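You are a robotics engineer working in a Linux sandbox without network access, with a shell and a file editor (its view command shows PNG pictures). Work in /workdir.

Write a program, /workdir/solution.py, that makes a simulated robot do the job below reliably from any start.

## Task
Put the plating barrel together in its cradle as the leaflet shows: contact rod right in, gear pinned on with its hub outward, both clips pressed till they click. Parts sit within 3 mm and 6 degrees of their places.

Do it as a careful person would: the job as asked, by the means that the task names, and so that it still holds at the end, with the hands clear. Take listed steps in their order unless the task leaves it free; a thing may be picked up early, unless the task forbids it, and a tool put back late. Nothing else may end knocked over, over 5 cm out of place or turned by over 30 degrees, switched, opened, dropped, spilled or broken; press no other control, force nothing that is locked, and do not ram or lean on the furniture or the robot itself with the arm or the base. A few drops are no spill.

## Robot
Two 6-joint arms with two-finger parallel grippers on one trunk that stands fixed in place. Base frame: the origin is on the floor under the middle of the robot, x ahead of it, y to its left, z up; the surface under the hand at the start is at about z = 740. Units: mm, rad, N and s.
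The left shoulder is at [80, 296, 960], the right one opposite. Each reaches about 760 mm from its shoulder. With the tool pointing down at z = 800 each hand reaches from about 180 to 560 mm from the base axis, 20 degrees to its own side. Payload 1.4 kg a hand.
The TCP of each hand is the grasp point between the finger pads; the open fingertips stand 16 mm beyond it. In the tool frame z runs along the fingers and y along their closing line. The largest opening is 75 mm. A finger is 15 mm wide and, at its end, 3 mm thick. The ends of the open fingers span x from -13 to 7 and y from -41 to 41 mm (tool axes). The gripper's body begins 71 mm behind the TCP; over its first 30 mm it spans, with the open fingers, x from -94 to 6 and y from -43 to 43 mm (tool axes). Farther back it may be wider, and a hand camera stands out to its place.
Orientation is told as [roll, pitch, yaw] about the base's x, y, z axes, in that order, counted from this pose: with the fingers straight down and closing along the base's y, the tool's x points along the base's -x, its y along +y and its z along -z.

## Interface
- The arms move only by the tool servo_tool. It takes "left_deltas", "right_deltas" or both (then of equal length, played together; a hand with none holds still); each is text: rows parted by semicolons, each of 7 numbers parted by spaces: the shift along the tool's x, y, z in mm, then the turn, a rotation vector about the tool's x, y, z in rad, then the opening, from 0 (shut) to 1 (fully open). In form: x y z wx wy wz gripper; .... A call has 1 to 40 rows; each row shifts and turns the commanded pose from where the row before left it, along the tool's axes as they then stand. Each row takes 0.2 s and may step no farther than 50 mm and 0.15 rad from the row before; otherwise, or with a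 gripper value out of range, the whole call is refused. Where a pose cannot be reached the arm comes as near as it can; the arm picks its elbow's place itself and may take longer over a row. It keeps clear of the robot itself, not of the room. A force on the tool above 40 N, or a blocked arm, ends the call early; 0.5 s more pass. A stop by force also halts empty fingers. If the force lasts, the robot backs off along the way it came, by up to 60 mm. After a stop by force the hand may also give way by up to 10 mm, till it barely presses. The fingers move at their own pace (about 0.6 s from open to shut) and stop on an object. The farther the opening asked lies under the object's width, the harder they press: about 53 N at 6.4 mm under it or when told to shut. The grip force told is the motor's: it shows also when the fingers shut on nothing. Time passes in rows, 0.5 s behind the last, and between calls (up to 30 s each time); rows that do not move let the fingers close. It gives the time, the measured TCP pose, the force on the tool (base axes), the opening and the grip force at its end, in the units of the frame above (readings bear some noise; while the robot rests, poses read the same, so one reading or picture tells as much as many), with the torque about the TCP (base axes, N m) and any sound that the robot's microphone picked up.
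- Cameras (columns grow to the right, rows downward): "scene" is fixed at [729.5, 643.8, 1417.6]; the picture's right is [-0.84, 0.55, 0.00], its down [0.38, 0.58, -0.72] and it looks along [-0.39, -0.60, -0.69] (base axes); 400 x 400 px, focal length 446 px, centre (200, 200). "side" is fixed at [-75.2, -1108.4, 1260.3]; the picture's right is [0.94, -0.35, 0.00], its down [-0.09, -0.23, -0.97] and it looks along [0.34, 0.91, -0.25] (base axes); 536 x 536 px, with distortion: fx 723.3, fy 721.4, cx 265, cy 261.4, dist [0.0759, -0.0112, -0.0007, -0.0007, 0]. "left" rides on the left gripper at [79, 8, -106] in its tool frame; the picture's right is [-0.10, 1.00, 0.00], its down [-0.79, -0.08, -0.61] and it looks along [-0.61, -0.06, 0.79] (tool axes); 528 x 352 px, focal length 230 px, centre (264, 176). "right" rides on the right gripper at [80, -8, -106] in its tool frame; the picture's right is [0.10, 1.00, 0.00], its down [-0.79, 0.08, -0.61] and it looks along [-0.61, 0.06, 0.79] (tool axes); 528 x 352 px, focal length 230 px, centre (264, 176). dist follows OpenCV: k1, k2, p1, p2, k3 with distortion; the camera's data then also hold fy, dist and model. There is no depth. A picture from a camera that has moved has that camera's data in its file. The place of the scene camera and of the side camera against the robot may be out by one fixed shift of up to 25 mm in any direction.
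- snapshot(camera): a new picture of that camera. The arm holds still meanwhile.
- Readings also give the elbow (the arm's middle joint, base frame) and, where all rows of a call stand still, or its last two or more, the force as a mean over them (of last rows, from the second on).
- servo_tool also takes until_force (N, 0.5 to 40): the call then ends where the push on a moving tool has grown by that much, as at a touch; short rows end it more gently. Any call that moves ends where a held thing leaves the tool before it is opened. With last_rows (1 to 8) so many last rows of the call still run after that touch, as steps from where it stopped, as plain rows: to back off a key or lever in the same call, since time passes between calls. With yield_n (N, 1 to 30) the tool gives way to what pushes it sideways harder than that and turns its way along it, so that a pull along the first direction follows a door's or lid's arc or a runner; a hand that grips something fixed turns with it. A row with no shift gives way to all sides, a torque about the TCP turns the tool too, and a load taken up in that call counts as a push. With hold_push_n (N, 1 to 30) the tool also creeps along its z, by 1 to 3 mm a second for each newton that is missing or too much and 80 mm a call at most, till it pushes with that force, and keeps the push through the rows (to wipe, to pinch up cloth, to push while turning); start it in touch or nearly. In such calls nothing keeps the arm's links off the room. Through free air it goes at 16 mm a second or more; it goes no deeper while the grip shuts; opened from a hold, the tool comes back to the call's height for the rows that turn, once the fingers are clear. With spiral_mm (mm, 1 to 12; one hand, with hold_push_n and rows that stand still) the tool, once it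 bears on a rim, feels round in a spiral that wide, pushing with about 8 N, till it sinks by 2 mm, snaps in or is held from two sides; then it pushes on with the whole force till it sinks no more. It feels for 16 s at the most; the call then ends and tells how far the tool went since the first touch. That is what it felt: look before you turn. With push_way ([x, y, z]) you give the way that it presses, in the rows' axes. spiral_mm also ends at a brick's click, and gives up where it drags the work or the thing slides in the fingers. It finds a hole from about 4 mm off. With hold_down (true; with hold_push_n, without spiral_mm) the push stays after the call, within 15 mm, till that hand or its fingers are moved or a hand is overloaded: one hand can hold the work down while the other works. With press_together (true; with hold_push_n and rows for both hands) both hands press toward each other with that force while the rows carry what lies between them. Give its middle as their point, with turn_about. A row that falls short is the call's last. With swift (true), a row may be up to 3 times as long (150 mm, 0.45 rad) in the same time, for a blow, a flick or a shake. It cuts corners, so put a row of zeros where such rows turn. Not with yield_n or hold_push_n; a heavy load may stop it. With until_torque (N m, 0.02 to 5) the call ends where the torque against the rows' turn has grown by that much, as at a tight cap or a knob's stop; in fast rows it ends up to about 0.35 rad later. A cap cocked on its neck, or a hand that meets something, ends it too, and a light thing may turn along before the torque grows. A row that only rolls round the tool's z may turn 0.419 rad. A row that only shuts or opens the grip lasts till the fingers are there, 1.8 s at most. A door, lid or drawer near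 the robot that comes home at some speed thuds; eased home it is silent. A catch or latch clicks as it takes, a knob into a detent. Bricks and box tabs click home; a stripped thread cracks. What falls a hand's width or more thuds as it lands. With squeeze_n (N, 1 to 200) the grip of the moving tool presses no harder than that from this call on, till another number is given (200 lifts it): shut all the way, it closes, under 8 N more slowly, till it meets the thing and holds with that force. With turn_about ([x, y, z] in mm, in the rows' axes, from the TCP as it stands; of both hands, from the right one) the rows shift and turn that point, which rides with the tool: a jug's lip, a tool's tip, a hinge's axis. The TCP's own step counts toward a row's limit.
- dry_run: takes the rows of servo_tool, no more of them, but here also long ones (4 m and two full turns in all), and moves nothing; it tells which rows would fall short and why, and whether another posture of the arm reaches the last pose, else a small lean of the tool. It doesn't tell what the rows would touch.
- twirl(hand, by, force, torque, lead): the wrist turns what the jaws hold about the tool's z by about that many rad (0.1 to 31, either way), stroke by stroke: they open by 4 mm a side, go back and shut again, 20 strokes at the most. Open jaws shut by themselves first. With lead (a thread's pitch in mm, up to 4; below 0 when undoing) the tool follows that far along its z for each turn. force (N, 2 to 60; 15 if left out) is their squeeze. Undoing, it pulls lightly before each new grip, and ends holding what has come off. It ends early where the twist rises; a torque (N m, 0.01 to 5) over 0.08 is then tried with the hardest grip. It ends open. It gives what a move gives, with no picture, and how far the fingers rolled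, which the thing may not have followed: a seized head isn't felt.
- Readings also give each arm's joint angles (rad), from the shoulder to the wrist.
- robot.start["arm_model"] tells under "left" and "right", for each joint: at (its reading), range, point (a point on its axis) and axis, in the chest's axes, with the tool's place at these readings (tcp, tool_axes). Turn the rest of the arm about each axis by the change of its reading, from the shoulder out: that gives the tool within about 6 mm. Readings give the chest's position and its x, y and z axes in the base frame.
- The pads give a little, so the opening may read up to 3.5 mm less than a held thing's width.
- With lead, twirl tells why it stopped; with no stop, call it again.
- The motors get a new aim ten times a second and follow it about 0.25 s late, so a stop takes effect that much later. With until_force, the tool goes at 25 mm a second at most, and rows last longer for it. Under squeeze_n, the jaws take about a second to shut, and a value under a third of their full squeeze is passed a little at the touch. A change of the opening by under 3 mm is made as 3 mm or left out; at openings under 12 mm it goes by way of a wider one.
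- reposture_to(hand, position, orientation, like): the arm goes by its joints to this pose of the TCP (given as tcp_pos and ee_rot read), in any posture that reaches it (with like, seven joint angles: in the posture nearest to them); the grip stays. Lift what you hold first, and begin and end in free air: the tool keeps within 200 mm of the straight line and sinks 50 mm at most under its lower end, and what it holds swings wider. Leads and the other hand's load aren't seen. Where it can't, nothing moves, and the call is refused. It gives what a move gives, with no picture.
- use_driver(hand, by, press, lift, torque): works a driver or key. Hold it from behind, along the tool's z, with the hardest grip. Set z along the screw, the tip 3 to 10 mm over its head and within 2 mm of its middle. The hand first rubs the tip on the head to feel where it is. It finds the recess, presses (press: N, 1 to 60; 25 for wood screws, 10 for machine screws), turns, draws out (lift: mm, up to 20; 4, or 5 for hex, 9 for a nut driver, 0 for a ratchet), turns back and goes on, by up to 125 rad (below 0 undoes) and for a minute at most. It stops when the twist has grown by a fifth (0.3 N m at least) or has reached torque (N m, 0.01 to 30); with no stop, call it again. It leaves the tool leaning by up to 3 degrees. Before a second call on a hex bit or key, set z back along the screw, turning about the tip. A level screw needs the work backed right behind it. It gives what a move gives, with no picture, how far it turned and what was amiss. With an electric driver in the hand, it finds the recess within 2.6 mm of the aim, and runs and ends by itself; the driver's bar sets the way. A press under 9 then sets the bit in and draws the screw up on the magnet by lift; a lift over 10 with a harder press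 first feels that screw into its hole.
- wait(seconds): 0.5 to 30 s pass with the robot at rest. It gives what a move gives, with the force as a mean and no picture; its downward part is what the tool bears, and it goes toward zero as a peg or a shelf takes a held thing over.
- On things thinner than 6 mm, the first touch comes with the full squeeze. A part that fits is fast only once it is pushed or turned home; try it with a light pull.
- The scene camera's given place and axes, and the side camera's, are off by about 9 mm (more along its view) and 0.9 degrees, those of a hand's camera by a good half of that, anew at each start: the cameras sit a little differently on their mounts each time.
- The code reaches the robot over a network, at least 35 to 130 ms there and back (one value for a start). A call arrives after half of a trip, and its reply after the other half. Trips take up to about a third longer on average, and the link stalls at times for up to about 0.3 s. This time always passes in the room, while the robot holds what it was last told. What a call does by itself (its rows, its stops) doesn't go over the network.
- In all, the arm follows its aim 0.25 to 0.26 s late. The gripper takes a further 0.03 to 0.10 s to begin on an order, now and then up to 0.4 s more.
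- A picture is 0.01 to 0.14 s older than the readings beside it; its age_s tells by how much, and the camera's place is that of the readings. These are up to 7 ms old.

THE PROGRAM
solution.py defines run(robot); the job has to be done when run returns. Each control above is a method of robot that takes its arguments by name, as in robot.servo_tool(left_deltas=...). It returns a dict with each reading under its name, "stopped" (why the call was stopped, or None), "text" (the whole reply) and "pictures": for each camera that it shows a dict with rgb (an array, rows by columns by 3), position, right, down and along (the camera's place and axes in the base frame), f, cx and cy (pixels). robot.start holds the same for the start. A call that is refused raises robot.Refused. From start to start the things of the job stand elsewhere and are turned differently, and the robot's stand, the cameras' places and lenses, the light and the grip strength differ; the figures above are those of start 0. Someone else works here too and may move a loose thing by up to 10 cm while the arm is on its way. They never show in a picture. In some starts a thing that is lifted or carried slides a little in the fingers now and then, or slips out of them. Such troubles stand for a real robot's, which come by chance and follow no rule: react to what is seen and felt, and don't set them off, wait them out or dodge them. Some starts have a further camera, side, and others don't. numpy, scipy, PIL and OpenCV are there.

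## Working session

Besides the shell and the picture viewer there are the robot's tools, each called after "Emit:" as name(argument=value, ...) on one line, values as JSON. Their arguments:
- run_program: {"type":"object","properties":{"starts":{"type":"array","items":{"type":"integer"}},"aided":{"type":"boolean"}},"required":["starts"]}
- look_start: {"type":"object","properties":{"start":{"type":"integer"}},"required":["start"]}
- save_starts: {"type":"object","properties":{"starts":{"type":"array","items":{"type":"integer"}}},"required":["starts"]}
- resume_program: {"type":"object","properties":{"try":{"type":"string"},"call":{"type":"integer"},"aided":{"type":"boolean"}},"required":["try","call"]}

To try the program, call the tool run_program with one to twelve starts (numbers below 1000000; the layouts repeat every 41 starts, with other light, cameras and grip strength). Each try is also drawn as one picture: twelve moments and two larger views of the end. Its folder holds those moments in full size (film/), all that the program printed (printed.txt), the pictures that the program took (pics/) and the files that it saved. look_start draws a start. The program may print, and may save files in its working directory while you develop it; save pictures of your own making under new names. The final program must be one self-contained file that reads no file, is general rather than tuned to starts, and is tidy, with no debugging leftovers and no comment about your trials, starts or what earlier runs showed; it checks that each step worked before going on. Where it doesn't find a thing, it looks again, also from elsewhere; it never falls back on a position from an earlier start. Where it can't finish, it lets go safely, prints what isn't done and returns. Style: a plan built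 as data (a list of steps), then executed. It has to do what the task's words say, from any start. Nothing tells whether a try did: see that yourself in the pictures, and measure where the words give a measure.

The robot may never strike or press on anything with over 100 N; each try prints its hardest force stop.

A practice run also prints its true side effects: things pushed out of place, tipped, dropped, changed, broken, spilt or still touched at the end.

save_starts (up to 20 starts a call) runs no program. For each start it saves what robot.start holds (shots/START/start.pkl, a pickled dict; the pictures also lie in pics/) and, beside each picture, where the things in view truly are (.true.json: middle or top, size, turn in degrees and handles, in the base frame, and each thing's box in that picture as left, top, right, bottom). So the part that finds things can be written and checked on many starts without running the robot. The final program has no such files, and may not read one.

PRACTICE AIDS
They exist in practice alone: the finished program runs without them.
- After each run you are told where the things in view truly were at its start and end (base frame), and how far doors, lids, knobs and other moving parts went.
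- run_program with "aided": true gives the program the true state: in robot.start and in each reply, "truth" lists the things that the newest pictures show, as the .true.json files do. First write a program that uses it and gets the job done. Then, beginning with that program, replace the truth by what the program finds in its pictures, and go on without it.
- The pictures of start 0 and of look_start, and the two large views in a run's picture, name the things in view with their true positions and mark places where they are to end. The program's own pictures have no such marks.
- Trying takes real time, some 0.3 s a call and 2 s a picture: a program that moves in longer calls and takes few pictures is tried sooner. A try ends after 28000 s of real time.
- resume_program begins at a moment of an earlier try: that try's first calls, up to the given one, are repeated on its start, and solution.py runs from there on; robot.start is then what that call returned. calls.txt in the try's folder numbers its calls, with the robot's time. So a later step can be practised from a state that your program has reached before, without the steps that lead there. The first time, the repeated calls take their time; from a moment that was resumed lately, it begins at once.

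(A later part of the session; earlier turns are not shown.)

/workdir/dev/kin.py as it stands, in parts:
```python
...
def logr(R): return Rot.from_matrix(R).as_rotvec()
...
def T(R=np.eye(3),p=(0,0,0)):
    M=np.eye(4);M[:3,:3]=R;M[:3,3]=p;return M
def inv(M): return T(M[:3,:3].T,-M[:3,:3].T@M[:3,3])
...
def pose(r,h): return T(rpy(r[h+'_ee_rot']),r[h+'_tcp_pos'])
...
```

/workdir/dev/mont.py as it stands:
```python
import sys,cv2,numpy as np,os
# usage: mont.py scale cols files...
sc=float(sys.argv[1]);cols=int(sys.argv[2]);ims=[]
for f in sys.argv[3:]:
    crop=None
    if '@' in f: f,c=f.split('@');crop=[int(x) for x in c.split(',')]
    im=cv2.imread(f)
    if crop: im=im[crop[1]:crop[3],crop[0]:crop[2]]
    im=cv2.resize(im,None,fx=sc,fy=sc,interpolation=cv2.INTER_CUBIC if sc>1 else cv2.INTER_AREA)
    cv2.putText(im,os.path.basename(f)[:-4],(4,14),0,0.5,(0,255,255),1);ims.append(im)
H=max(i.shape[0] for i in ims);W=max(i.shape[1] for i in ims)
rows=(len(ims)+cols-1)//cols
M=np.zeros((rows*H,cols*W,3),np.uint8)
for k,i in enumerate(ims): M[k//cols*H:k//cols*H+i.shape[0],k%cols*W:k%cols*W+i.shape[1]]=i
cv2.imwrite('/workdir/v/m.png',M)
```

```bash
cd /workdir; cat runs/005_start3/printed.txt | cut -c1-330 | head -96
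```

```text
unreachable drum [445.  87. 860.] 70 0 0 0
unreachable drum [445.  87. 860.] 70 0 -25 0
1 left t 3.3 at [445.4  85.4 940.1] err [-0.03 -1.31  1.73] dq [  1.   2. -11.   4.   3.  26.] None [-4.2, 4.1, -2.0] 75.0 []
2 left t 4.3 at [444.4  86.9 933.1] err [-0.6 -0.1  3.1] dq [ 1. -9.  1.  1.  2. 10.] None [-1.1, -0.2, 1.7] 75.0 []
3 snap left drum
unreachable drum [445.  87. 860.] 60 -90 -25 0
4 left t 5.4 at [445.1  86.4 935.7] err [-0.32 -0.32 -2.67] dq [ 1.  6. -1.  1.  3.  6.] None [5.9, -3.6, 0.8] 75.0 []
5 left t 10.2 at [442.6  89.  928.5] err [-2.4  2.  -1.5] dq [ -1.   8.  -8.  15.   3. -31.] None [5.0, -2.8, 1.2] 75.0 []
6 left t 11.2 at [443.8  88.6 928.4] err [-1.2  1.6 -1.6] dq [ -1.   8.  -8.  13.   3. -13.] None [5.4, -2.3, 0.9] 75.0 []
7 snap left drum
8 left t 13.9 at [373.1  84.4 934.1] err [-6.15  0.76 -2.67] dq [ -0.  -1.  -1.  29. -17.  23.] None [2.3, -1.3, -0.5] 75.0 []
9 left t 14.9 at [373.9  85.7 894.5] err [-1.1  -1.3   1.22] dq [-0. -6.  2.  2. -6.  6.] None [-3.2, 2.7, -0.7] 75.0 []
10 snap left drum
11 left t 15.9 at [376.9  84.5 935.2] err [-2.35  0.85 -1.57] dq [-1. -3.  5.  4. -8.  6.] None [1.4, -1.3, -0.2] 75.0 []
12 left t 19.3 at [454.9 211.5 934.5] err [2.49 1.98 1.63] dq [  1.  -2.  -2. -12.  18.  31.] None [-2.4, -0.7, -1.1] 75.0 []
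13 left t 20.3 at [445.6 211.1 881.2] err [0.6  0.16 1.42] dq [ 3. -6.  4. -6.  9.  7.] None [-2.5, 0.3, -0.1] 75.0 []
14 snap left bush
15 left t 21.4 at [451.9 209.1 930.7] err [-0.5  -0.42 -2.18] dq [ 3.  5. -0.  1.  6.  7.] None [1.7, -0.3, -0.1] 75.0 []
16 left t 22.8 at [456.  234.3 927.2] err [-2.37  4.33 -3.16] dq [ 1.  1. -3. 10. 33. 18.] None [1.6, 0.2, 0.6] 75.0 []
17 left t 23.9 at [444.  230.2 857.8] err [-1.    0.77  1.37] dq [ 3. -9.  2.  1. 12.  6.] None [-2.6, 0.6, 0.6] 75.0 []
18 snap left bush
19 left t 25.2 at [457.3 230.6 926.9] err [-1.07  0.62 -3.46] dq [1. 5. 2. 0. 8. 4.] None [2.6, 0.7, -1.6] 75.0 []
20 left t 28.8 at [452.7 193.4 938.1] err [ 0.97 -1.98  0.55] dq [  0.  -3.   5. -11. -16. -28.] None [-5.1, 1.3, -1.7] 75.0 []
21 left t 29.7 at [444.9 196.1 884.8] err [-0.1 -0.9  0.8] dq [ 0. -7.  9. -8. -5. -6.] None [-3.8, 0.6, -0.7] 75.0 []
22 snap left bush
23 left t 30.8 at [451.4 195.  935.8] err [-0.32 -0.39 -1.74] dq [-2.  2.  5. -4. -7. -6.] None [4.8, -1.4, 0.8] 75.0 []
24 left t 32.4 at [410.5 194.8 925.2] err [-8.23  0.75 -5.4 ] dq [ -1.   7.  -6.  45. -16.  -9.] None [4.2, -0.4, 0.7] 75.0 []
25 left t 33.4 at [409.4 197.  876.8] err [-0.6  -0.    2.18] dq [-3. -9.  3.  2. -8. -7.] None [-1.6, 0.6, 3.3] 75.0 []
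26 snap left bush
27 left t 34.4 at [417.3 194.  927.8] err [-1.42 -0.05 -2.8 ] dq [ -3.   4.   3.   0. -11.  -6.] None [1.1, -0.8, -0.9] 75.0 []
28 left t 35.8 at [346.5 227.7 934.1] err [7.74 0.82 1.16] dq [ -1.  -2.  -1. -28.  14.   6.] None [-3.0, 0.0, -1.6] 75.0 []
29 left t 36.8 at [326.8 231.2 870. ] err [ 1.83  1.19 -0.02] dq [-1. -0. -1. -4.  9. -0.] None [-2.9, 0.5, 0.1] 75.0 []
30 snap left baffle
31 left t 37.8 at [340.1 227.  932.4] err [ 1.34  0.12 -0.55] dq [-0.  6. -6.  1.  5. -0.] None [1.7, -0.7, 0.8] 75.0 []
32 left t 41.0 at [338.  255.4 931.1] err [-2.79  3.28 -1.73] dq [-5.  2. -1.  9. 10. 26.] None [2.2, -0.7, 1.5] 75.0 []
33 left t 42.3 at [323.6 256.1 865.6] err [-1.4   2.16 -0.18] dq [-2. -9.  8. -3. 12.  6.] None [-3.2, -0.1, -1.1] 75.0 []
34 snap left baffle
35 left t 43.5 at [340.2 251.8 933. ] err [-0.58 -0.31  0.17] dq [ 2.  2. -2.  4.  3.  5.] None [2.3, -0.8, 0.3] 75.0 []
36 left t 45.5 at [322.8 243.6 932.2] err [-1.98 -0.36 -1.78] dq [ -0.   5.  -3.  15. -11. -31.] None [2.2, 0.6, 0.9] 75.0 []
37 left t 46.7 at [306.  247.4 864.2] err [-2.07  0.47 -1.58] dq [-0. -3. 10. -3.  1. -3.] None [-2.7, -0.1, -0.5] 75.0 []
38 snap left baffle
39 left t 48.0 at [322.7 243.2 932.3] err [-2.07 -0.76 -1.68] dq [ 2. -0.  4.  3. -4. -1.] None [1.4, -0.4, 1.1] 75.0 []
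40 left t 49.9 at [442.3 317.7 932.5] err [ 3.13 -1.53  0.82] dq [  1.  -6.   9. -21. -12. -23.] None [-3.2, -0.4, -1.2] 75.0 []
41 left t 51.3 at [414.  317.3 822.2] err [ 2.  -0.7  2.2] dq [  0.  -0. -10.   7.  -4.  -2.] None [-4.3, -0.5, 0.3] 75.0 []
42 snap left door
43 left t 52.8 at [440.3 317.6 929.5] err [ 1.14 -1.63 -2.18] dq [ 0. 13. -9.  5. -9. -2.] None [-0.1, 0.4, -1.0] 75.0 []
44 left t 55.7 at [436.9 321.6 929.6] err [-2.06 -0.7  -1.44] dq [ -1.   1.   1.   6.  -5. -17.] None [2.9, 0.1, 0.0] 75.0 []
45 left t 57.0 at [410.3 318.4 820.3] err [-1.7  0.4  0.3] dq [-1. -6.  5. -1.  0. -4.] None [-2.0, -1.0, 0.5] 75.0 []
46 snap left door
47 left t 58.6 at [437.6 321.3 927.7] err [-1.36 -1.   -3.34] dq [-1.  7.  4.  2. -5. -3.] None [1.3, -0.4, -1.8] 75.0 []
48 left t 60.2 at [426.9 275.1 931.6] err [-5.01 -3.84 -4.88] dq [ -4.  -1.   5.  13. -36. -19.] None [3.0, -1.5, 0.2] 75.0 []
49 left t 61.6 at [399.1 286.9 809.7] err [-0.01  0.81  0.55] dq [-6. -9.  8. -9. -4. -9.] None [-3.3, 0.9, -0.1] 75.0 []
50 snap left door
unreachable rod [545, 290, 760] 50 0 0 0
51 left t 63.1 at [431.4 278.1 933.5] err [-0.5  -0.84 -2.98] dq [ 0.  8. -2.  3. -6. -2.] None [3.4, -0.7, 1.1] 75.0 []
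52 left t 65.9 at [539.9 300.2 934.9] err [-3.92  0.21 -2.11] dq [ 3. -4.  3. 15. 22. 33.] None [-4.1, -0.5, -0.1] 75.0 []
53 left t 67.2 at [516.2 299.6 802.9] err [-0.08 -0.4   1.92] dq [ 3. -6.  5. -5. 10.  7.] None [-4.2, 0.2, -0.5] 75.0 []
54 snap left rod
55 left t 68.7 at [544.5 302.6 933.1] err [ 0.68  2.61 -3.91] dq [-5. 12. -6.  3.  0. -0.] None [2.2, -0.6, -1.1] 75.0 []
56 left t 72.1 at [571.3 369.3 934.9] err [2.99 3.47 2.28] dq [ -3.  -6.   3. -21.  13.  30.] None [-7.5, -2.9, -1.9] 75.0 []
57 left t 73.7 at [544.  362.9 810.1] err [-1.    0.8   3.11] dq [ 1. -9.  7.  1.  8.  2.] None [-6.1, -0.7, 0.1] 75.0 []
58 snap left rod
unreachable rod [545, 345, 760] 40 0 -15 0
59 left t 75.2 at [566.2 368.4 929.2] err [-2.1   2.57 -3.42] dq [-4.  4.  3.  3.  4.  2.] None [1.1, 0.0, -0.6] 75.0 []
60 left t 78.6 at [352.4 298.  999.3] err [ 2.4 -2.  -0.7] dq [  3.   8.  -6.  -3. -14. -21.] None [3.6, 1.8, 1.2] 75.0 []
61 left t 79.5 at [352.  297.7 999.2] err [ 2.  -2.3 -0.8] dq [ 3.  8. -6. -1. -9. -0.] None [4.2, 0.6, 1.4] 75.0 []
62 snap left away
unreachable shaft [445. -13. 814.] 70 0 0 0
63 right t 83.0 at [446.8 -42.1 937.4] err [-6.4  -3.61 -0.04] dq [  3. -13.  11.  16.  14.  22.] None [-4.2, -2.6, -0.7] 75.0 []
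64 right t 84.2 at [446.  -43.7 867.5] err [ 1.01 -0.7   1.54] dq [-0. -2. -5.  3.  7.  5.] None [-3.3, -0.9, 0.0] 75.0 []
65 snap right shaft
unreachable shaft [445. -13. 814.] 60 90 0 0
66 right t 85.5 at [452.2 -38.5 935.1] err [-0.99 -0.01 -2.34] dq [ 3.  5. -2.  3.  5.  5.] None [3.7, 2.0, 1.1] 75.0 []
67 right t 87.5 at [424.6 -33.4 928.1] err [-4.29 -1.76 -4.15] dq [  0.   5.  -4.  28. -16. -30.] None [3.5, 3.3, 0.5] 75.0 []
68 right t 88.5 at [419.4 -37.6 865.1] err [-1.26 -0.26  1.95] dq [ 0. -8.  3.  5. -5. -6.] None [-2.9, -2.1, -0.1] 75.0 []
69 snap right shaft
70 right t 89.7 at [427.3 -33.4 929. ] err [-1.59 -1.76 -3.24] dq [-2.  2.  4.  5. -2. -4.] None [0.9, 0.9, -1.0] 75.0 []
71 right t 91.6 at [417.3  -2.8 934.5] err [-0.37  3.22  1.44] dq [  0.  -8.   9. -22. -23. -28.] None [-3.2, -3.7, -1.0] 75.0 []
72 right t 92.8 at [414.6  -9.3 873.4] err [ 4.01  3.7  10.25] dq [  0. -19.  -5. -10.   1.  -4.] None [-7.3, -5.5, 16.3] 74.6 []
73 snap right shaft
unreachable drum [445.  67. 860.] 60 90 10 0
74 right t 94.1 at [418.3  -4.5 932.6] err [ 0.63  1.52 -0.46] dq [ 2.  3.  0. -8.  3. -4.] None [2.2, 2.7, -0.3] 75.0 []
75 right t 95.5 at [342.6  17.  938. ] err [ 6.73 -0.71  0.75] dq [ -4.  -5.   7. -25.  21. -18.] None [-3.6, -2.4, -2.2] 75.0 []
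76 right t 97.1 at [313.2  -6.6 799.2] err [ 1.22 -0.59  1.22] dq [-2. -8.  5. -4.  3. -5.] None [-2.9, -0.8, 1.2] 75.0 []
77 snap right gear
78 right t 98.8 at [335.   17.5 935.5] err [-0.86 -0.2  -1.75] dq [ 2.  0.  5. -3.  2. -4.] None [3.2, 1.7, 0.1] 75.0 []
79 right t 100.1 at [362.9  17.5 935.3] err [ 6.7   2.33 -0.82] dq [  1. -13.  13. -40.  19.  12.] None [-5.1, -2.2, -0.5] 75.0 []
80 right t 102.3 at [335.3   7.7 844.9] err [ 6.4  13.7  50.65] dq [-12. -92. -35.  49. -87. -49.] stopped in row 5 (right hand): the force on the tool passed its limit at 49 N (the readings are from after the stop); the commanded pose is now the measured one [3.3, -1.5, 9.2] 74.9 ['stops so far: 1, the hardest at 49 N', 'stoppe
81 snap right gear
82 right t 104.0 at [362.1  13.4 979.3] err [ 5.9  -1.77 43.18] dq [-35. -46. -81.  56. -79. -48.] None [0.8, -0.2, -1.7] 75.0 ['stops so far: 1, the hardest at 49 N']
83 right t 107.1 at [325.1  -8.3 976.7] err [ 0.41 -5.76 40.51] dq [ -51. -107.  -27.   64.  -86.   45.] None [2.2, 2.1, 0.5] 75.0 ['stops so far: 1, the hardest at 49 N']
84 right t 108.7 at [304.4 -18.2 834. ] err [ 6.74 12.64 43.04] dq [ -24. -125.  -10.   38.  -74.   22.] None [-0.5, -0.7, 0.4] 75.0 ['stops so far: 1, the hardest at 49 N']
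85 snap right gear
86 right t 110.3 at [325.8  -6.2 981. ] err [ 1.11 -3.66 44.82] dq [ -44. -114.  -22.   43.  -77.   24.] None [-0.5, 0.6, -1.0] 75.0 ['stops so far: 1, the hardest at 49 N']
87 right t 112.3 at [ 492.9 -117.9  972.4] err [12.22  0.92 39.37] dq [ -50.  -59.  -48.   -2. -114.   -7.] None [-5.0, -1.9, -2.4] 75.0 ['stops so far: 1, the hardest at 49 N']
88 right t 113.7 at [ 465.5 -117.2  842.9] err [ 9.51 13.8  37.9 ] dq [ -18.  -64.  -55.   44. -101.  -17.] None [0.5, 0.6, 0.2] 75.0 ['stops so far: 1, the hardest at 49 N']
```

```bash
cd /workdir; P=runs/005_start3/pics; python3 dev/mont.py 1.5 2 $P/003_left.png $P/007_left.png $P/010_left.png $P/014_left.png $P/018_left.png $P/026_left.png
```

```text
[ WARN:0@0.040] global loadsave.cpp:275 findDecoder imread_('runs/005_start3/pics/007_left.png'): can't open/read file: check file path/integrity
Traceback (most recent call last):
  File "/workdir/dev/mont.py", line 9, in <module>
    im=cv2.resize(im,None,fx=sc,fy=sc,interpolation=cv2.INTER_CUBIC if sc>1 else cv2.INTER_AREA)
cv2.error: OpenCV(4.12.0) /io/opencv/modules/imgproc/src/resize.cpp:4208: error: (-215:Assertion failed) !ssize.empty() in function 'resize'
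```

View /workdir/v/m.png

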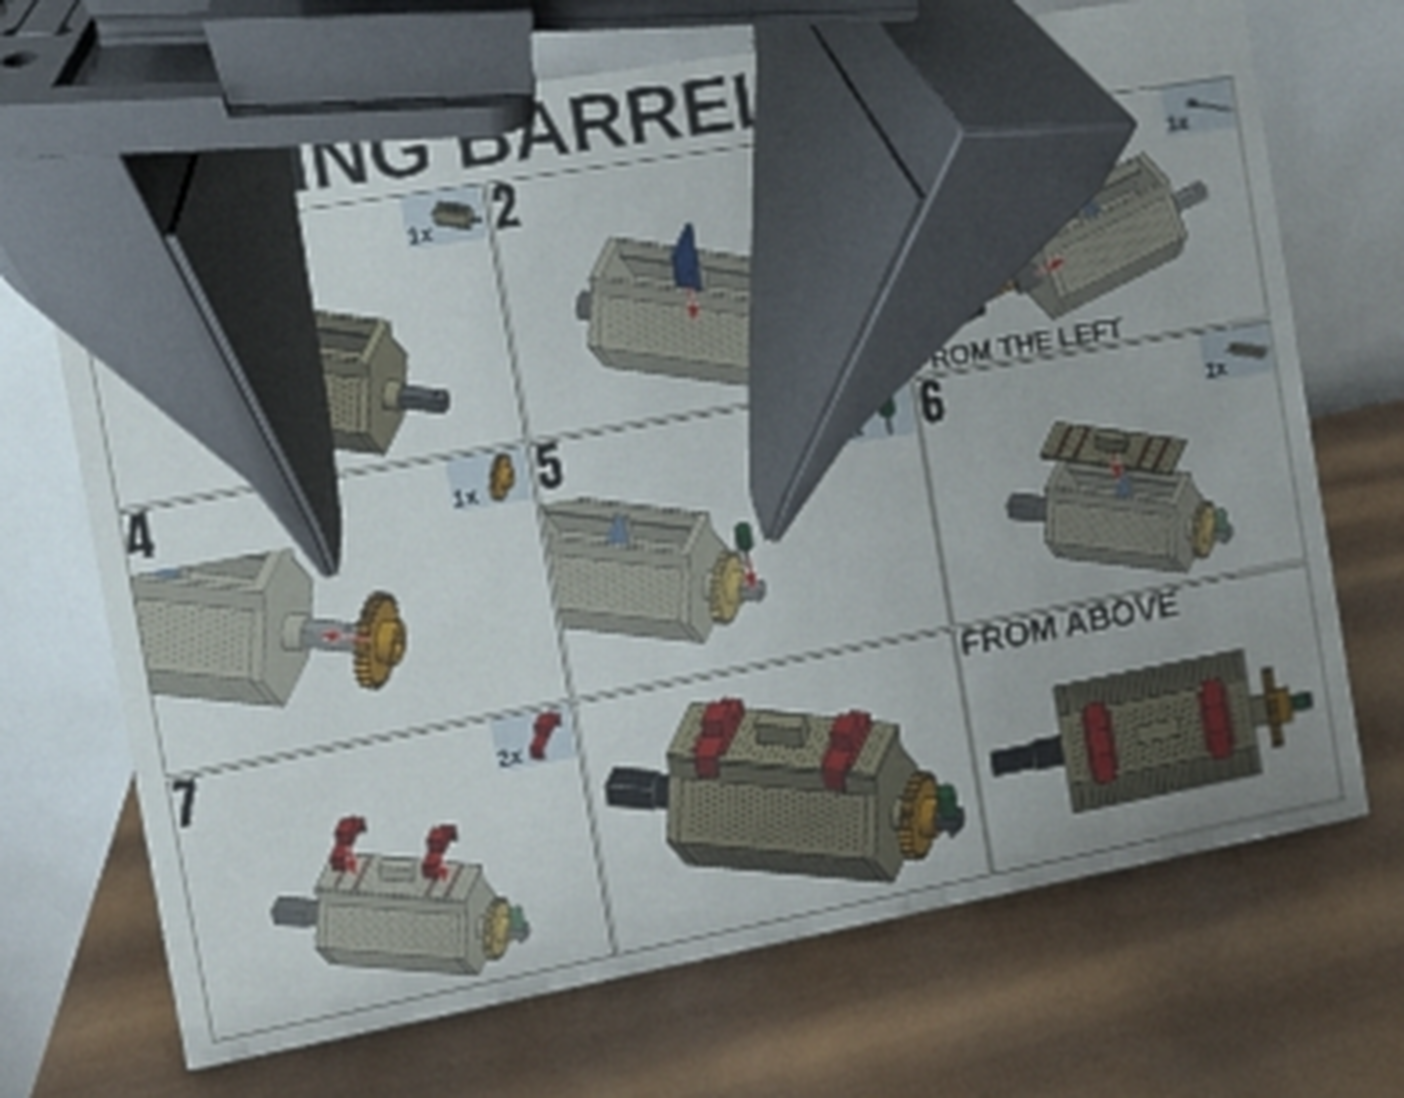

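```bash
cd /workdir; ls runs/005_start3/pics/*.png | xargs -n1 basename | tr '\n' ' '; mkdir -p d5; python3 -c "
import pickle,cv2
L=pickle.load(open('runs/005_start3/log.pkl','rb'))
for e in L['log']:
    if e['kind']=='pic': cv2.imwrite('d5/%03d.png'%e['n'],e['pic']['rgb'][...,::-1])
"; cd d5; python3 ../dev/mont.py 1.5 2 003.png 007.png 010.png 014.png 018.png 026.png
```

```text
000_left.png 000_right.png 000_scene.png 000_side.png 003_left.png 009_left.png 012_left.png 017_left.png 021_left.png 026_left.png 031_left.png 036_left.png 041_left.png 046_left.png 050_left.png 055_left.png 060_left.png 065_left.png 070_left.png 075_left.png 079_right.png 083_right.png 088_right.png 093_right.png 098_right.png 103_right.png 107_right.png 112_right.png 117_right.png 122_right.png 126_right.png 131_right.png 135_right.png 
```

View /workdir/v/m.png

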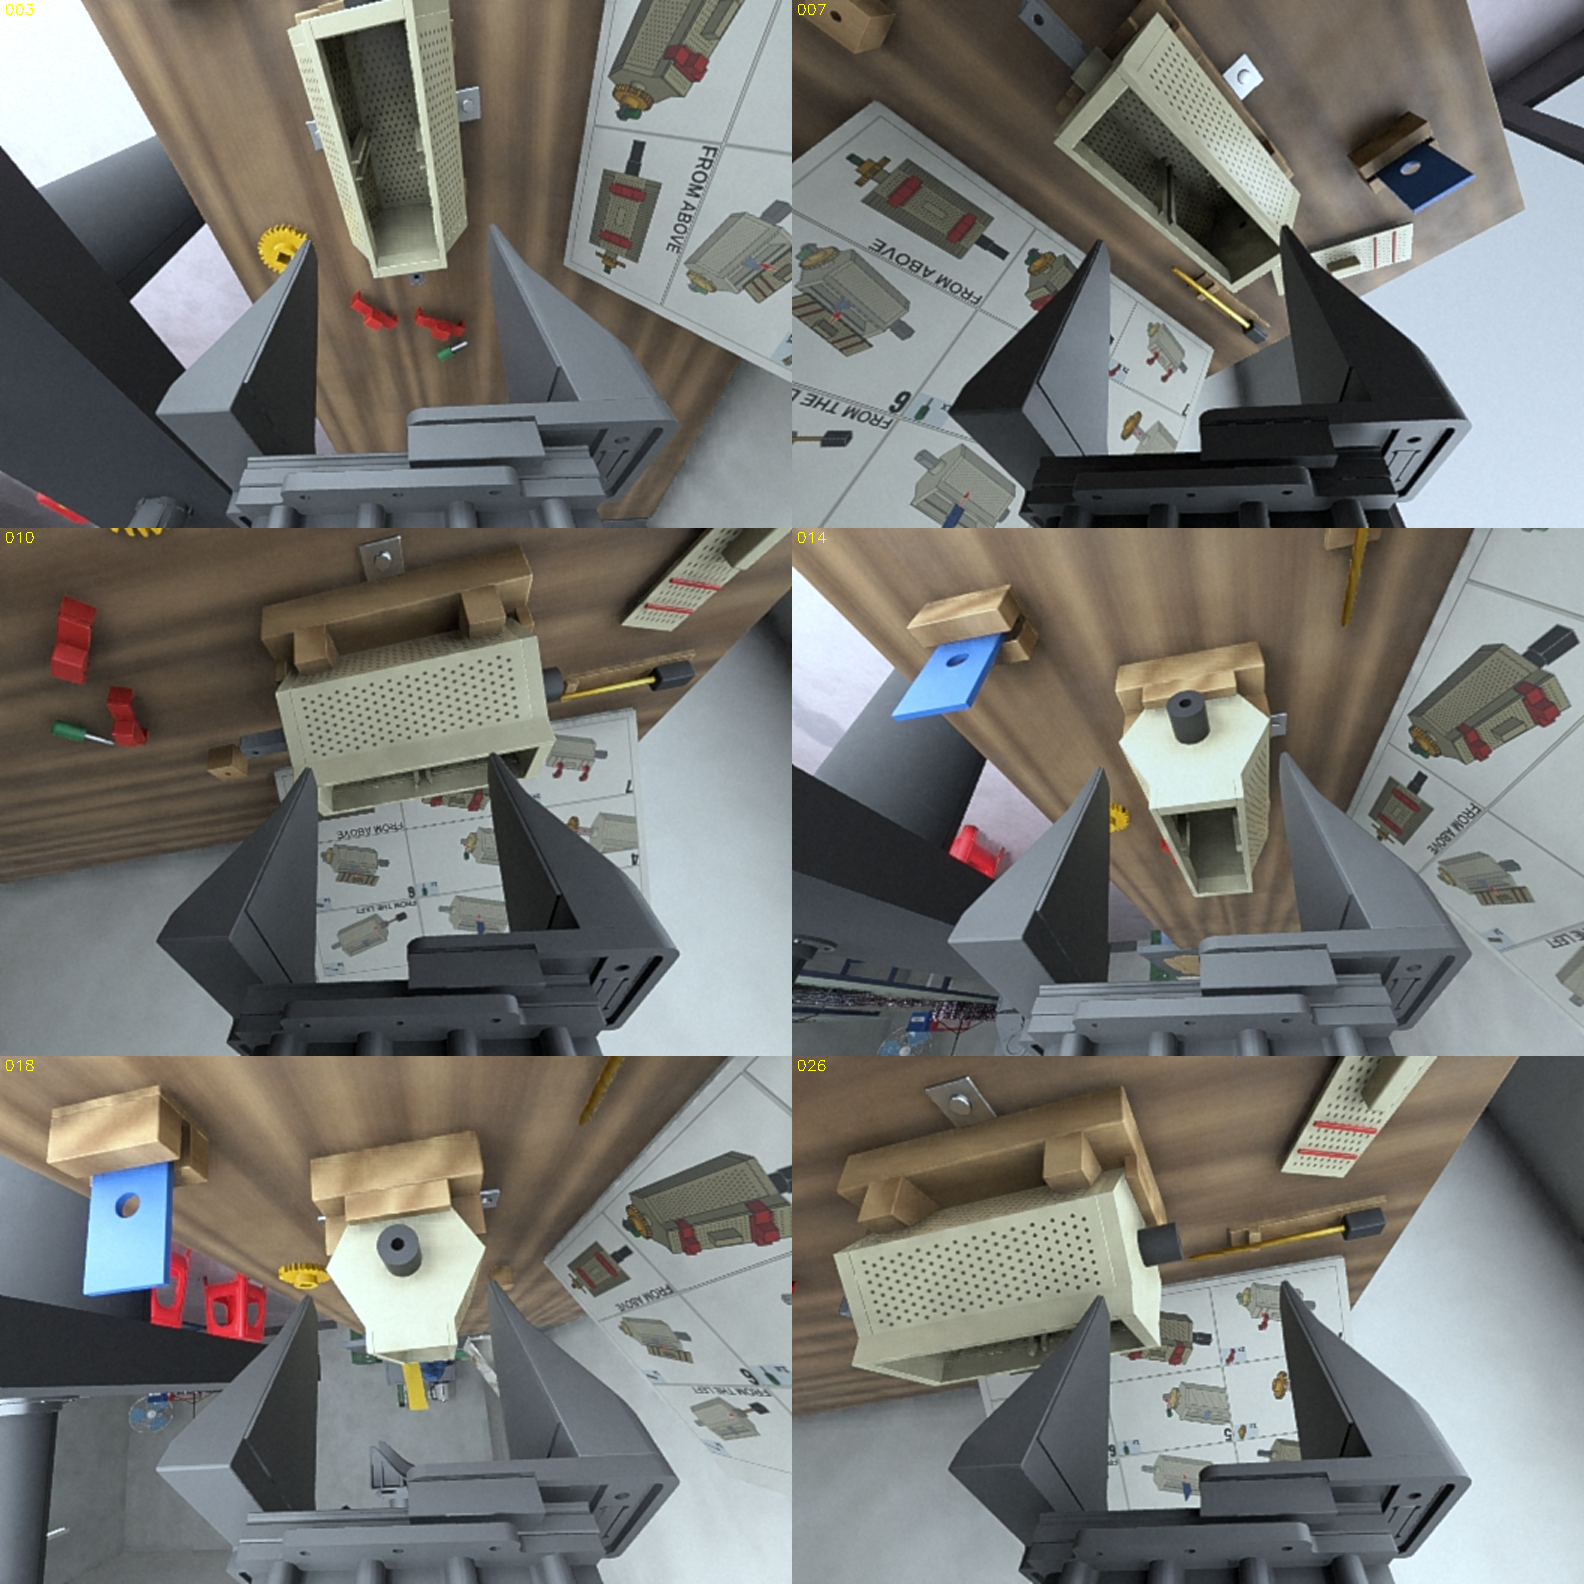

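```bash
cd /workdir/d5; python3 ../dev/mont.py 2 2 030.png@70,0,460,230 038.png@70,0,460,230 042.png@70,0,460,230 046.png@70,0,460,230 050.png@70,0,460,230 054.png@70,0,460,230 058.png@70,0,460,230 065.png@70,0,460,230; cp ../v/m.png ../v/m1.png;  python3 ../dev/mont.py 2 2 069.png@70,0,460,230 073.png@70,0,460,230 077.png@70,0,460,230 085.png@70,0,460,230 089.png@70,0,460,230 093.png@70,0,460,230 101.png@70,0,460,230 105.png@70,0,460,230
```

```text
(no output)
```

View /workdir/v/m1.png

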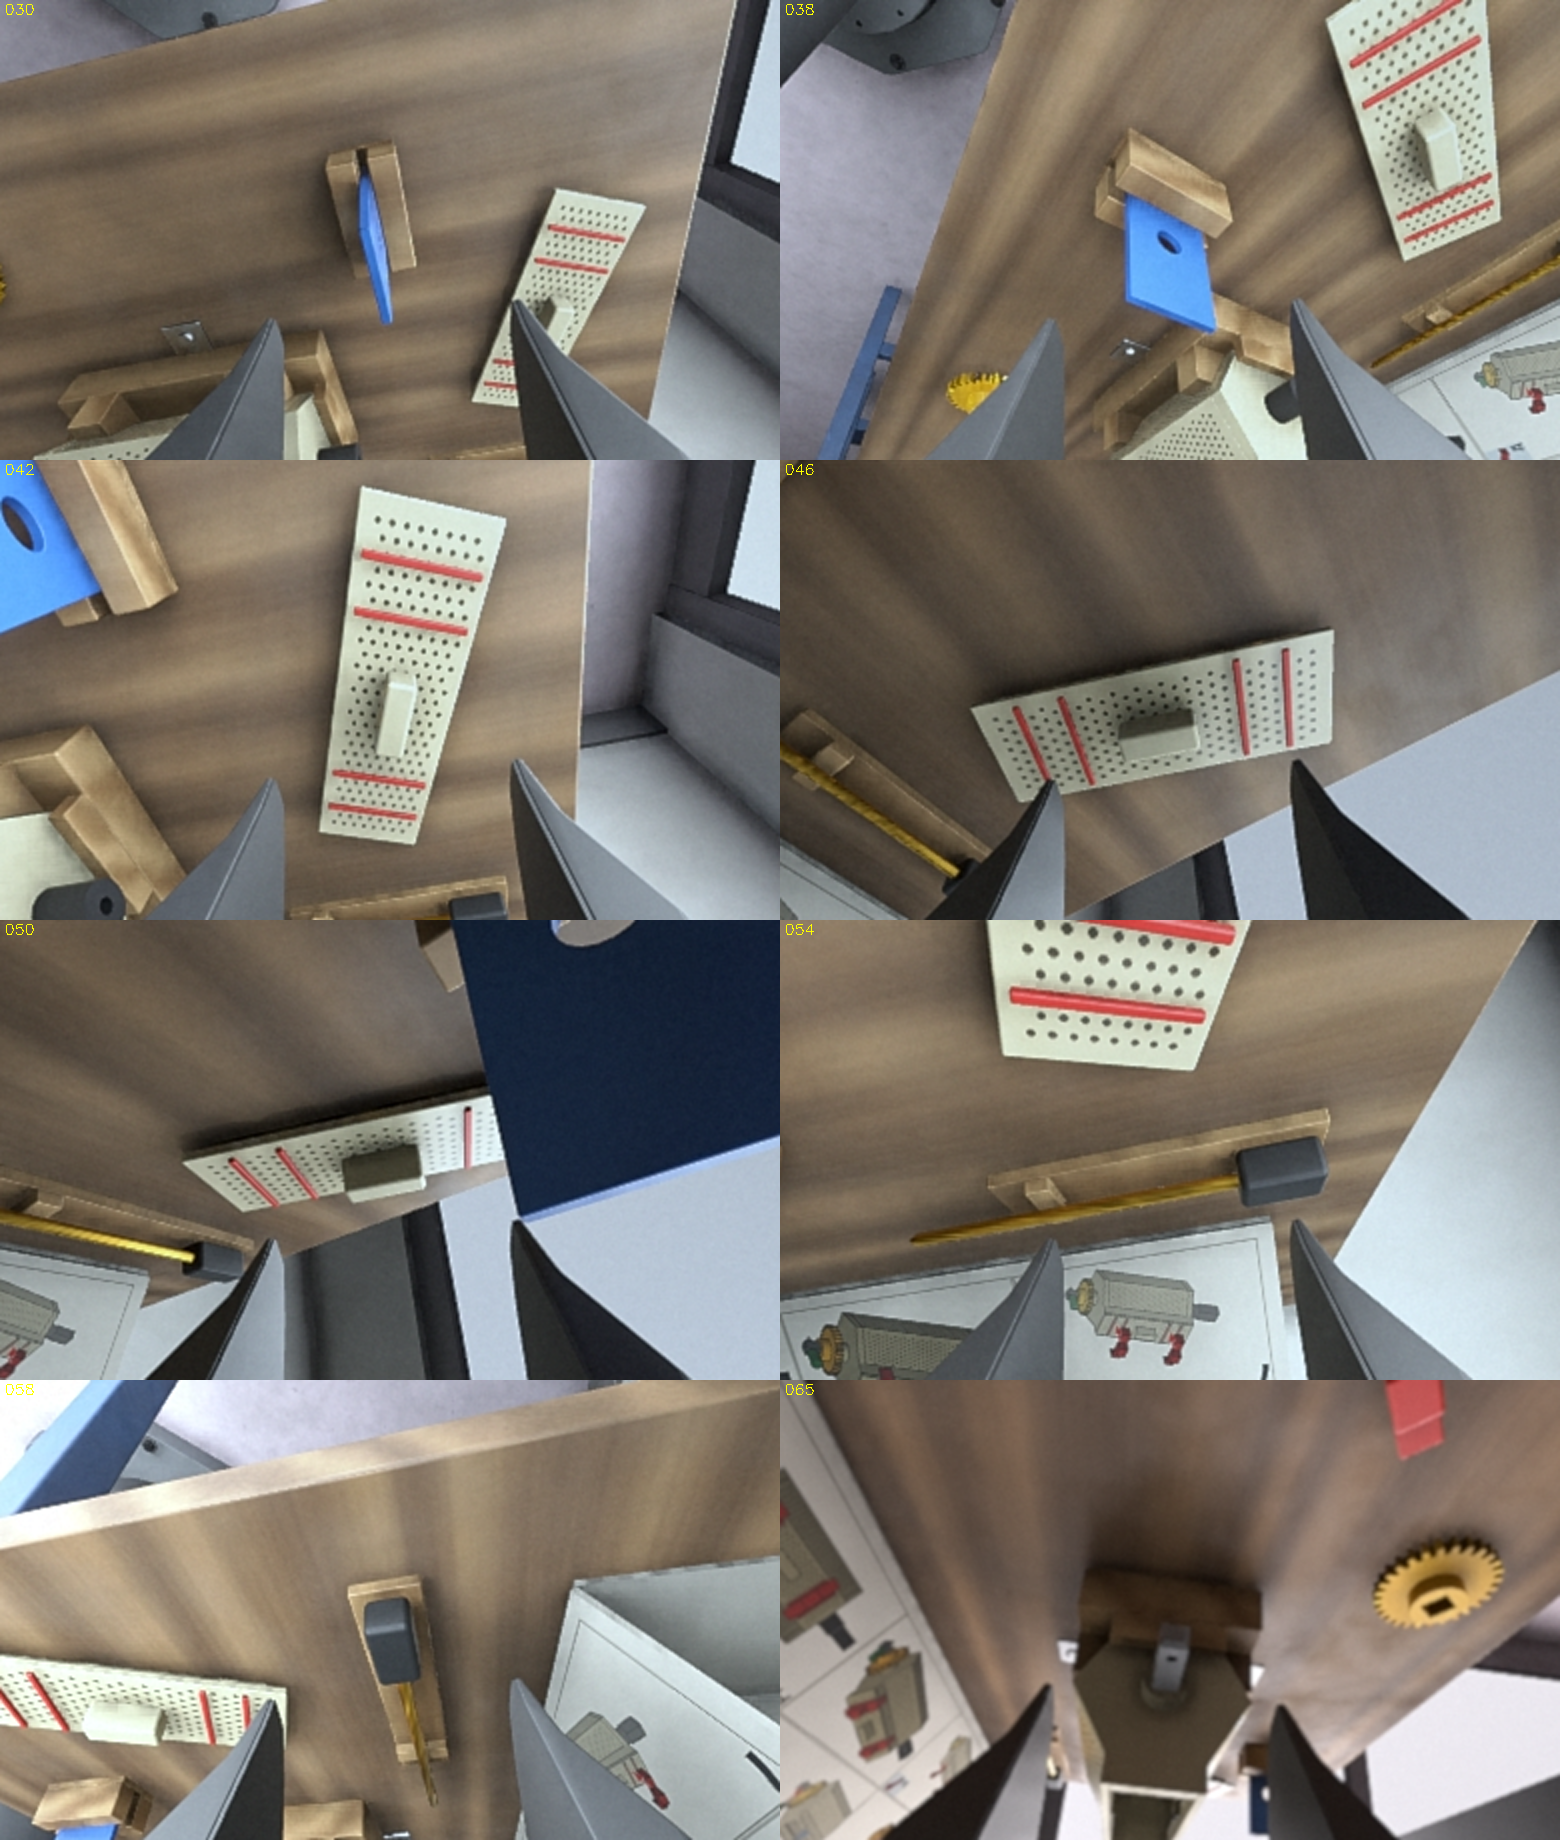

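View /workdir/v/m.png

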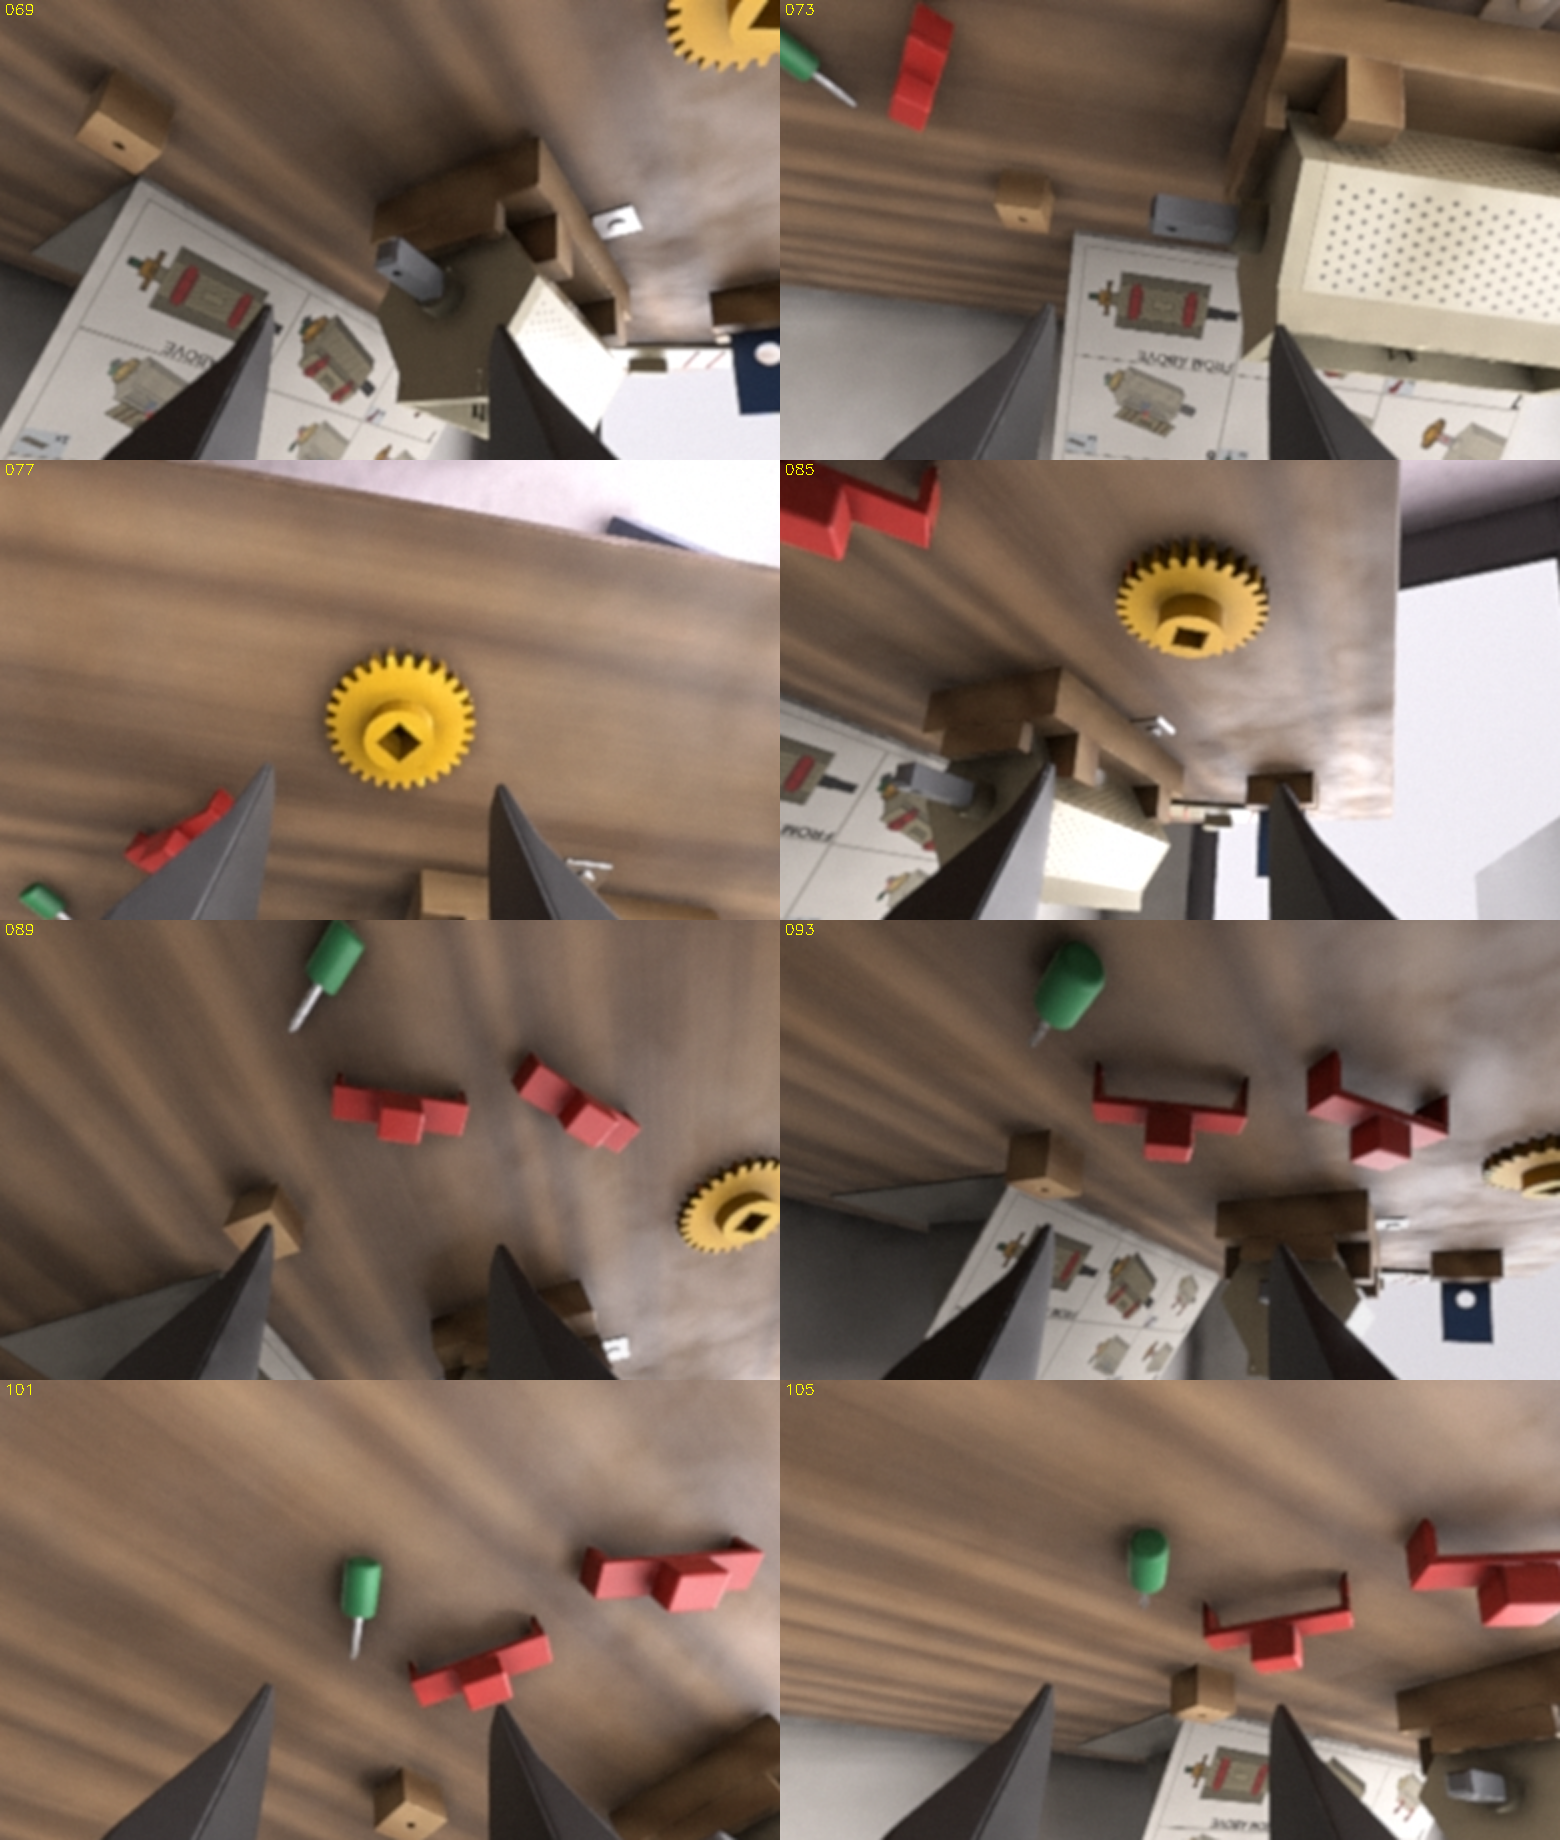

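```bash
cd /workdir; python3 - <<'E'
import sys;sys.path.insert(0,'dev')
from lab import *
import cv2
ims=[]
for s in range(40):
    d=pickle.load(open(f'shots/{s}/start.pkl','rb'))
    o=''
    for h in('left','right'):
        p=d['pictures'][h];C=T(np.array([p['right'],p['down'],p['along']]).T,p['position']);X=inv(pose(d,h))@C
        o+=f"{X[:3,3]} {np.degrees(logr(X[:3,:3]))} f{p['f']} {p['cx']} {p['cy']} {p['rgb'].shape[:2]} {'dist' in p} | "
    if s<14: print(s,o,d['pictures']['scene']['f'],d['pictures']['scene']['rgb'].shape[:2],list(d['pictures'])[3:])
    ims.append(d['pictures']['left']['rgb'])
print(set((pickle.load(open(f'shots/{s}/start.pkl','rb'))['pictures']['left']['f']) for s in range(40)))
M=np.vstack([np.hstack(ims[i:i+3]) for i in range(1,13,3)])
cv2.imwrite('v/m.png',M[...,::-1])
E
```

```text
0 [  79.52    7.69 -106.52] [-28.37 -31.35  91.83] f229.7 264.0 176.0 (352, 528) False | [  80.62   -8.33 -107.8 ] [-30.51 -27.8   81.15] f229.7 264.0 176.0 (352, 528) False |  445.6 (400, 400) ['side']
1 [  79.65    7.54 -106.29] [-28.49 -31.23  91.79] f229.7 264.0 176.0 (352, 528) False | [  79.24   -9.28 -107.86] [-30.63 -27.65  81.16] f229.7 264.0 176.0 (352, 528) False |  393.7 (400, 400) ['side']
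2 [  79.24    7.62 -106.33] [-28.32 -31.34  91.71] f229.7 264.0 176.0 (352, 528) False | [  77.75   -7.53 -107.98] [-30.43 -27.72  81.13] f229.7 264.0 176.0 (352, 528) False |  421.3 (400, 400) ['side']
3 [  79.61    8.18 -106.61] [-28.49 -31.3   91.71] f229.7 264.0 176.0 (352, 528) False | [  78.62   -7.22 -107.12] [-30.57 -27.64  81.  ] f229.7 264.0 176.0 (352, 528) False |  549.5 (400, 400) ['side']
4 [  79.39    7.59 -106.25] [-28.37 -31.39  91.8 ] f229.7 264.0 176.0 (352, 528) False | [  78.65   -7.92 -107.29] [-30.53 -27.76  81.07] f229.7 264.0 176.0 (352, 528) False |  406.5 (400, 400) ['side']
5 [  79.43    8.36 -106.44] [-28.36 -31.37  91.69] f229.7 264.0 176.0 (352, 528) False | [  78.93   -6.72 -107.76] [-30.54 -27.74  81.1 ] f229.7 264.0 176.0 (352, 528) False |  544.1 (400, 400) ['side']
6 [  79.73    7.53 -106.51] [-28.43 -31.33  91.72] f229.7 264.0 176.0 (352, 528) False | [  80.39   -8.03 -107.66] [-30.49 -27.76  81.12] f229.7 264.0 176.0 (352, 528) False |  404.4 (400, 400) ['side']
7 [  79.65    7.37 -106.61] [-28.44 -31.23  91.72] f229.7 264.0 176.0 (352, 528) False | [  79.54   -9.32 -107.73] [-30.54 -27.55  81.09] f229.7 264.0 176.0 (352, 528) False |  549.5 (400, 400) ['side']
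8 [  78.19    7.49 -104.72] [-28.43 -31.37  91.7 ] f229.7 264.0 176.0 (352, 528) False | [  79.6    -6.71 -108.31] [-30.56 -27.77  81.01] f229.7 264.0 176.0 (352, 528) False |  431.7 (400, 400) ['side']
9 [  79.14    7.64 -106.3 ] [-28.45 -31.38  91.76] f229.7 264.0 176.0 (352, 528) False | [  78.46   -7.34 -107.51] [-30.63 -27.72  81.14] f229.7 264.0 176.0 (352, 528) False |  417.0 (400, 400) ['side']
10 [  79.19    7.76 -106.45] [-28.38 -31.42  91.68] f229.7 264.0 176.0 (352, 528) False | [  78.67   -8.81 -107.79] [-30.59 -27.78  80.98] f229.7 264.0 176.0 (352, 528) False |  518.4 (400, 400) ['side']
11 [  79.28    7.32 -106.68] [-28.44 -31.44  91.77] f229.7 264.0 176.0 (352, 528) False | [  78.67   -8.82 -107.72] [-30.66 -27.8   81.18] f229.7 264.0 176.0 (352, 528) False |  549.5 (400, 400) ['side']
12 [  79.69    7.54 -106.41] [-28.55 -31.36  91.76] f229.7 264.0 176.0 (352, 528) False | [  79.56   -9.01 -108.1 ] [-30.6  -27.72  81.15] f229.7 264.0 176.0 (352, 528) False |  458.0 (400, 400) ['side']
13 [  79.53    7.61 -106.26] [-28.48 -31.29  91.71] f229.7 264.0 176.0 (352, 528) False | [  80.8    -7.92 -107.25] [-30.62 -27.78  81.  ] f229.7 264.0 176.0 (352, 528) False |  549.5 (400, 400) ['side']
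{229.7}
```

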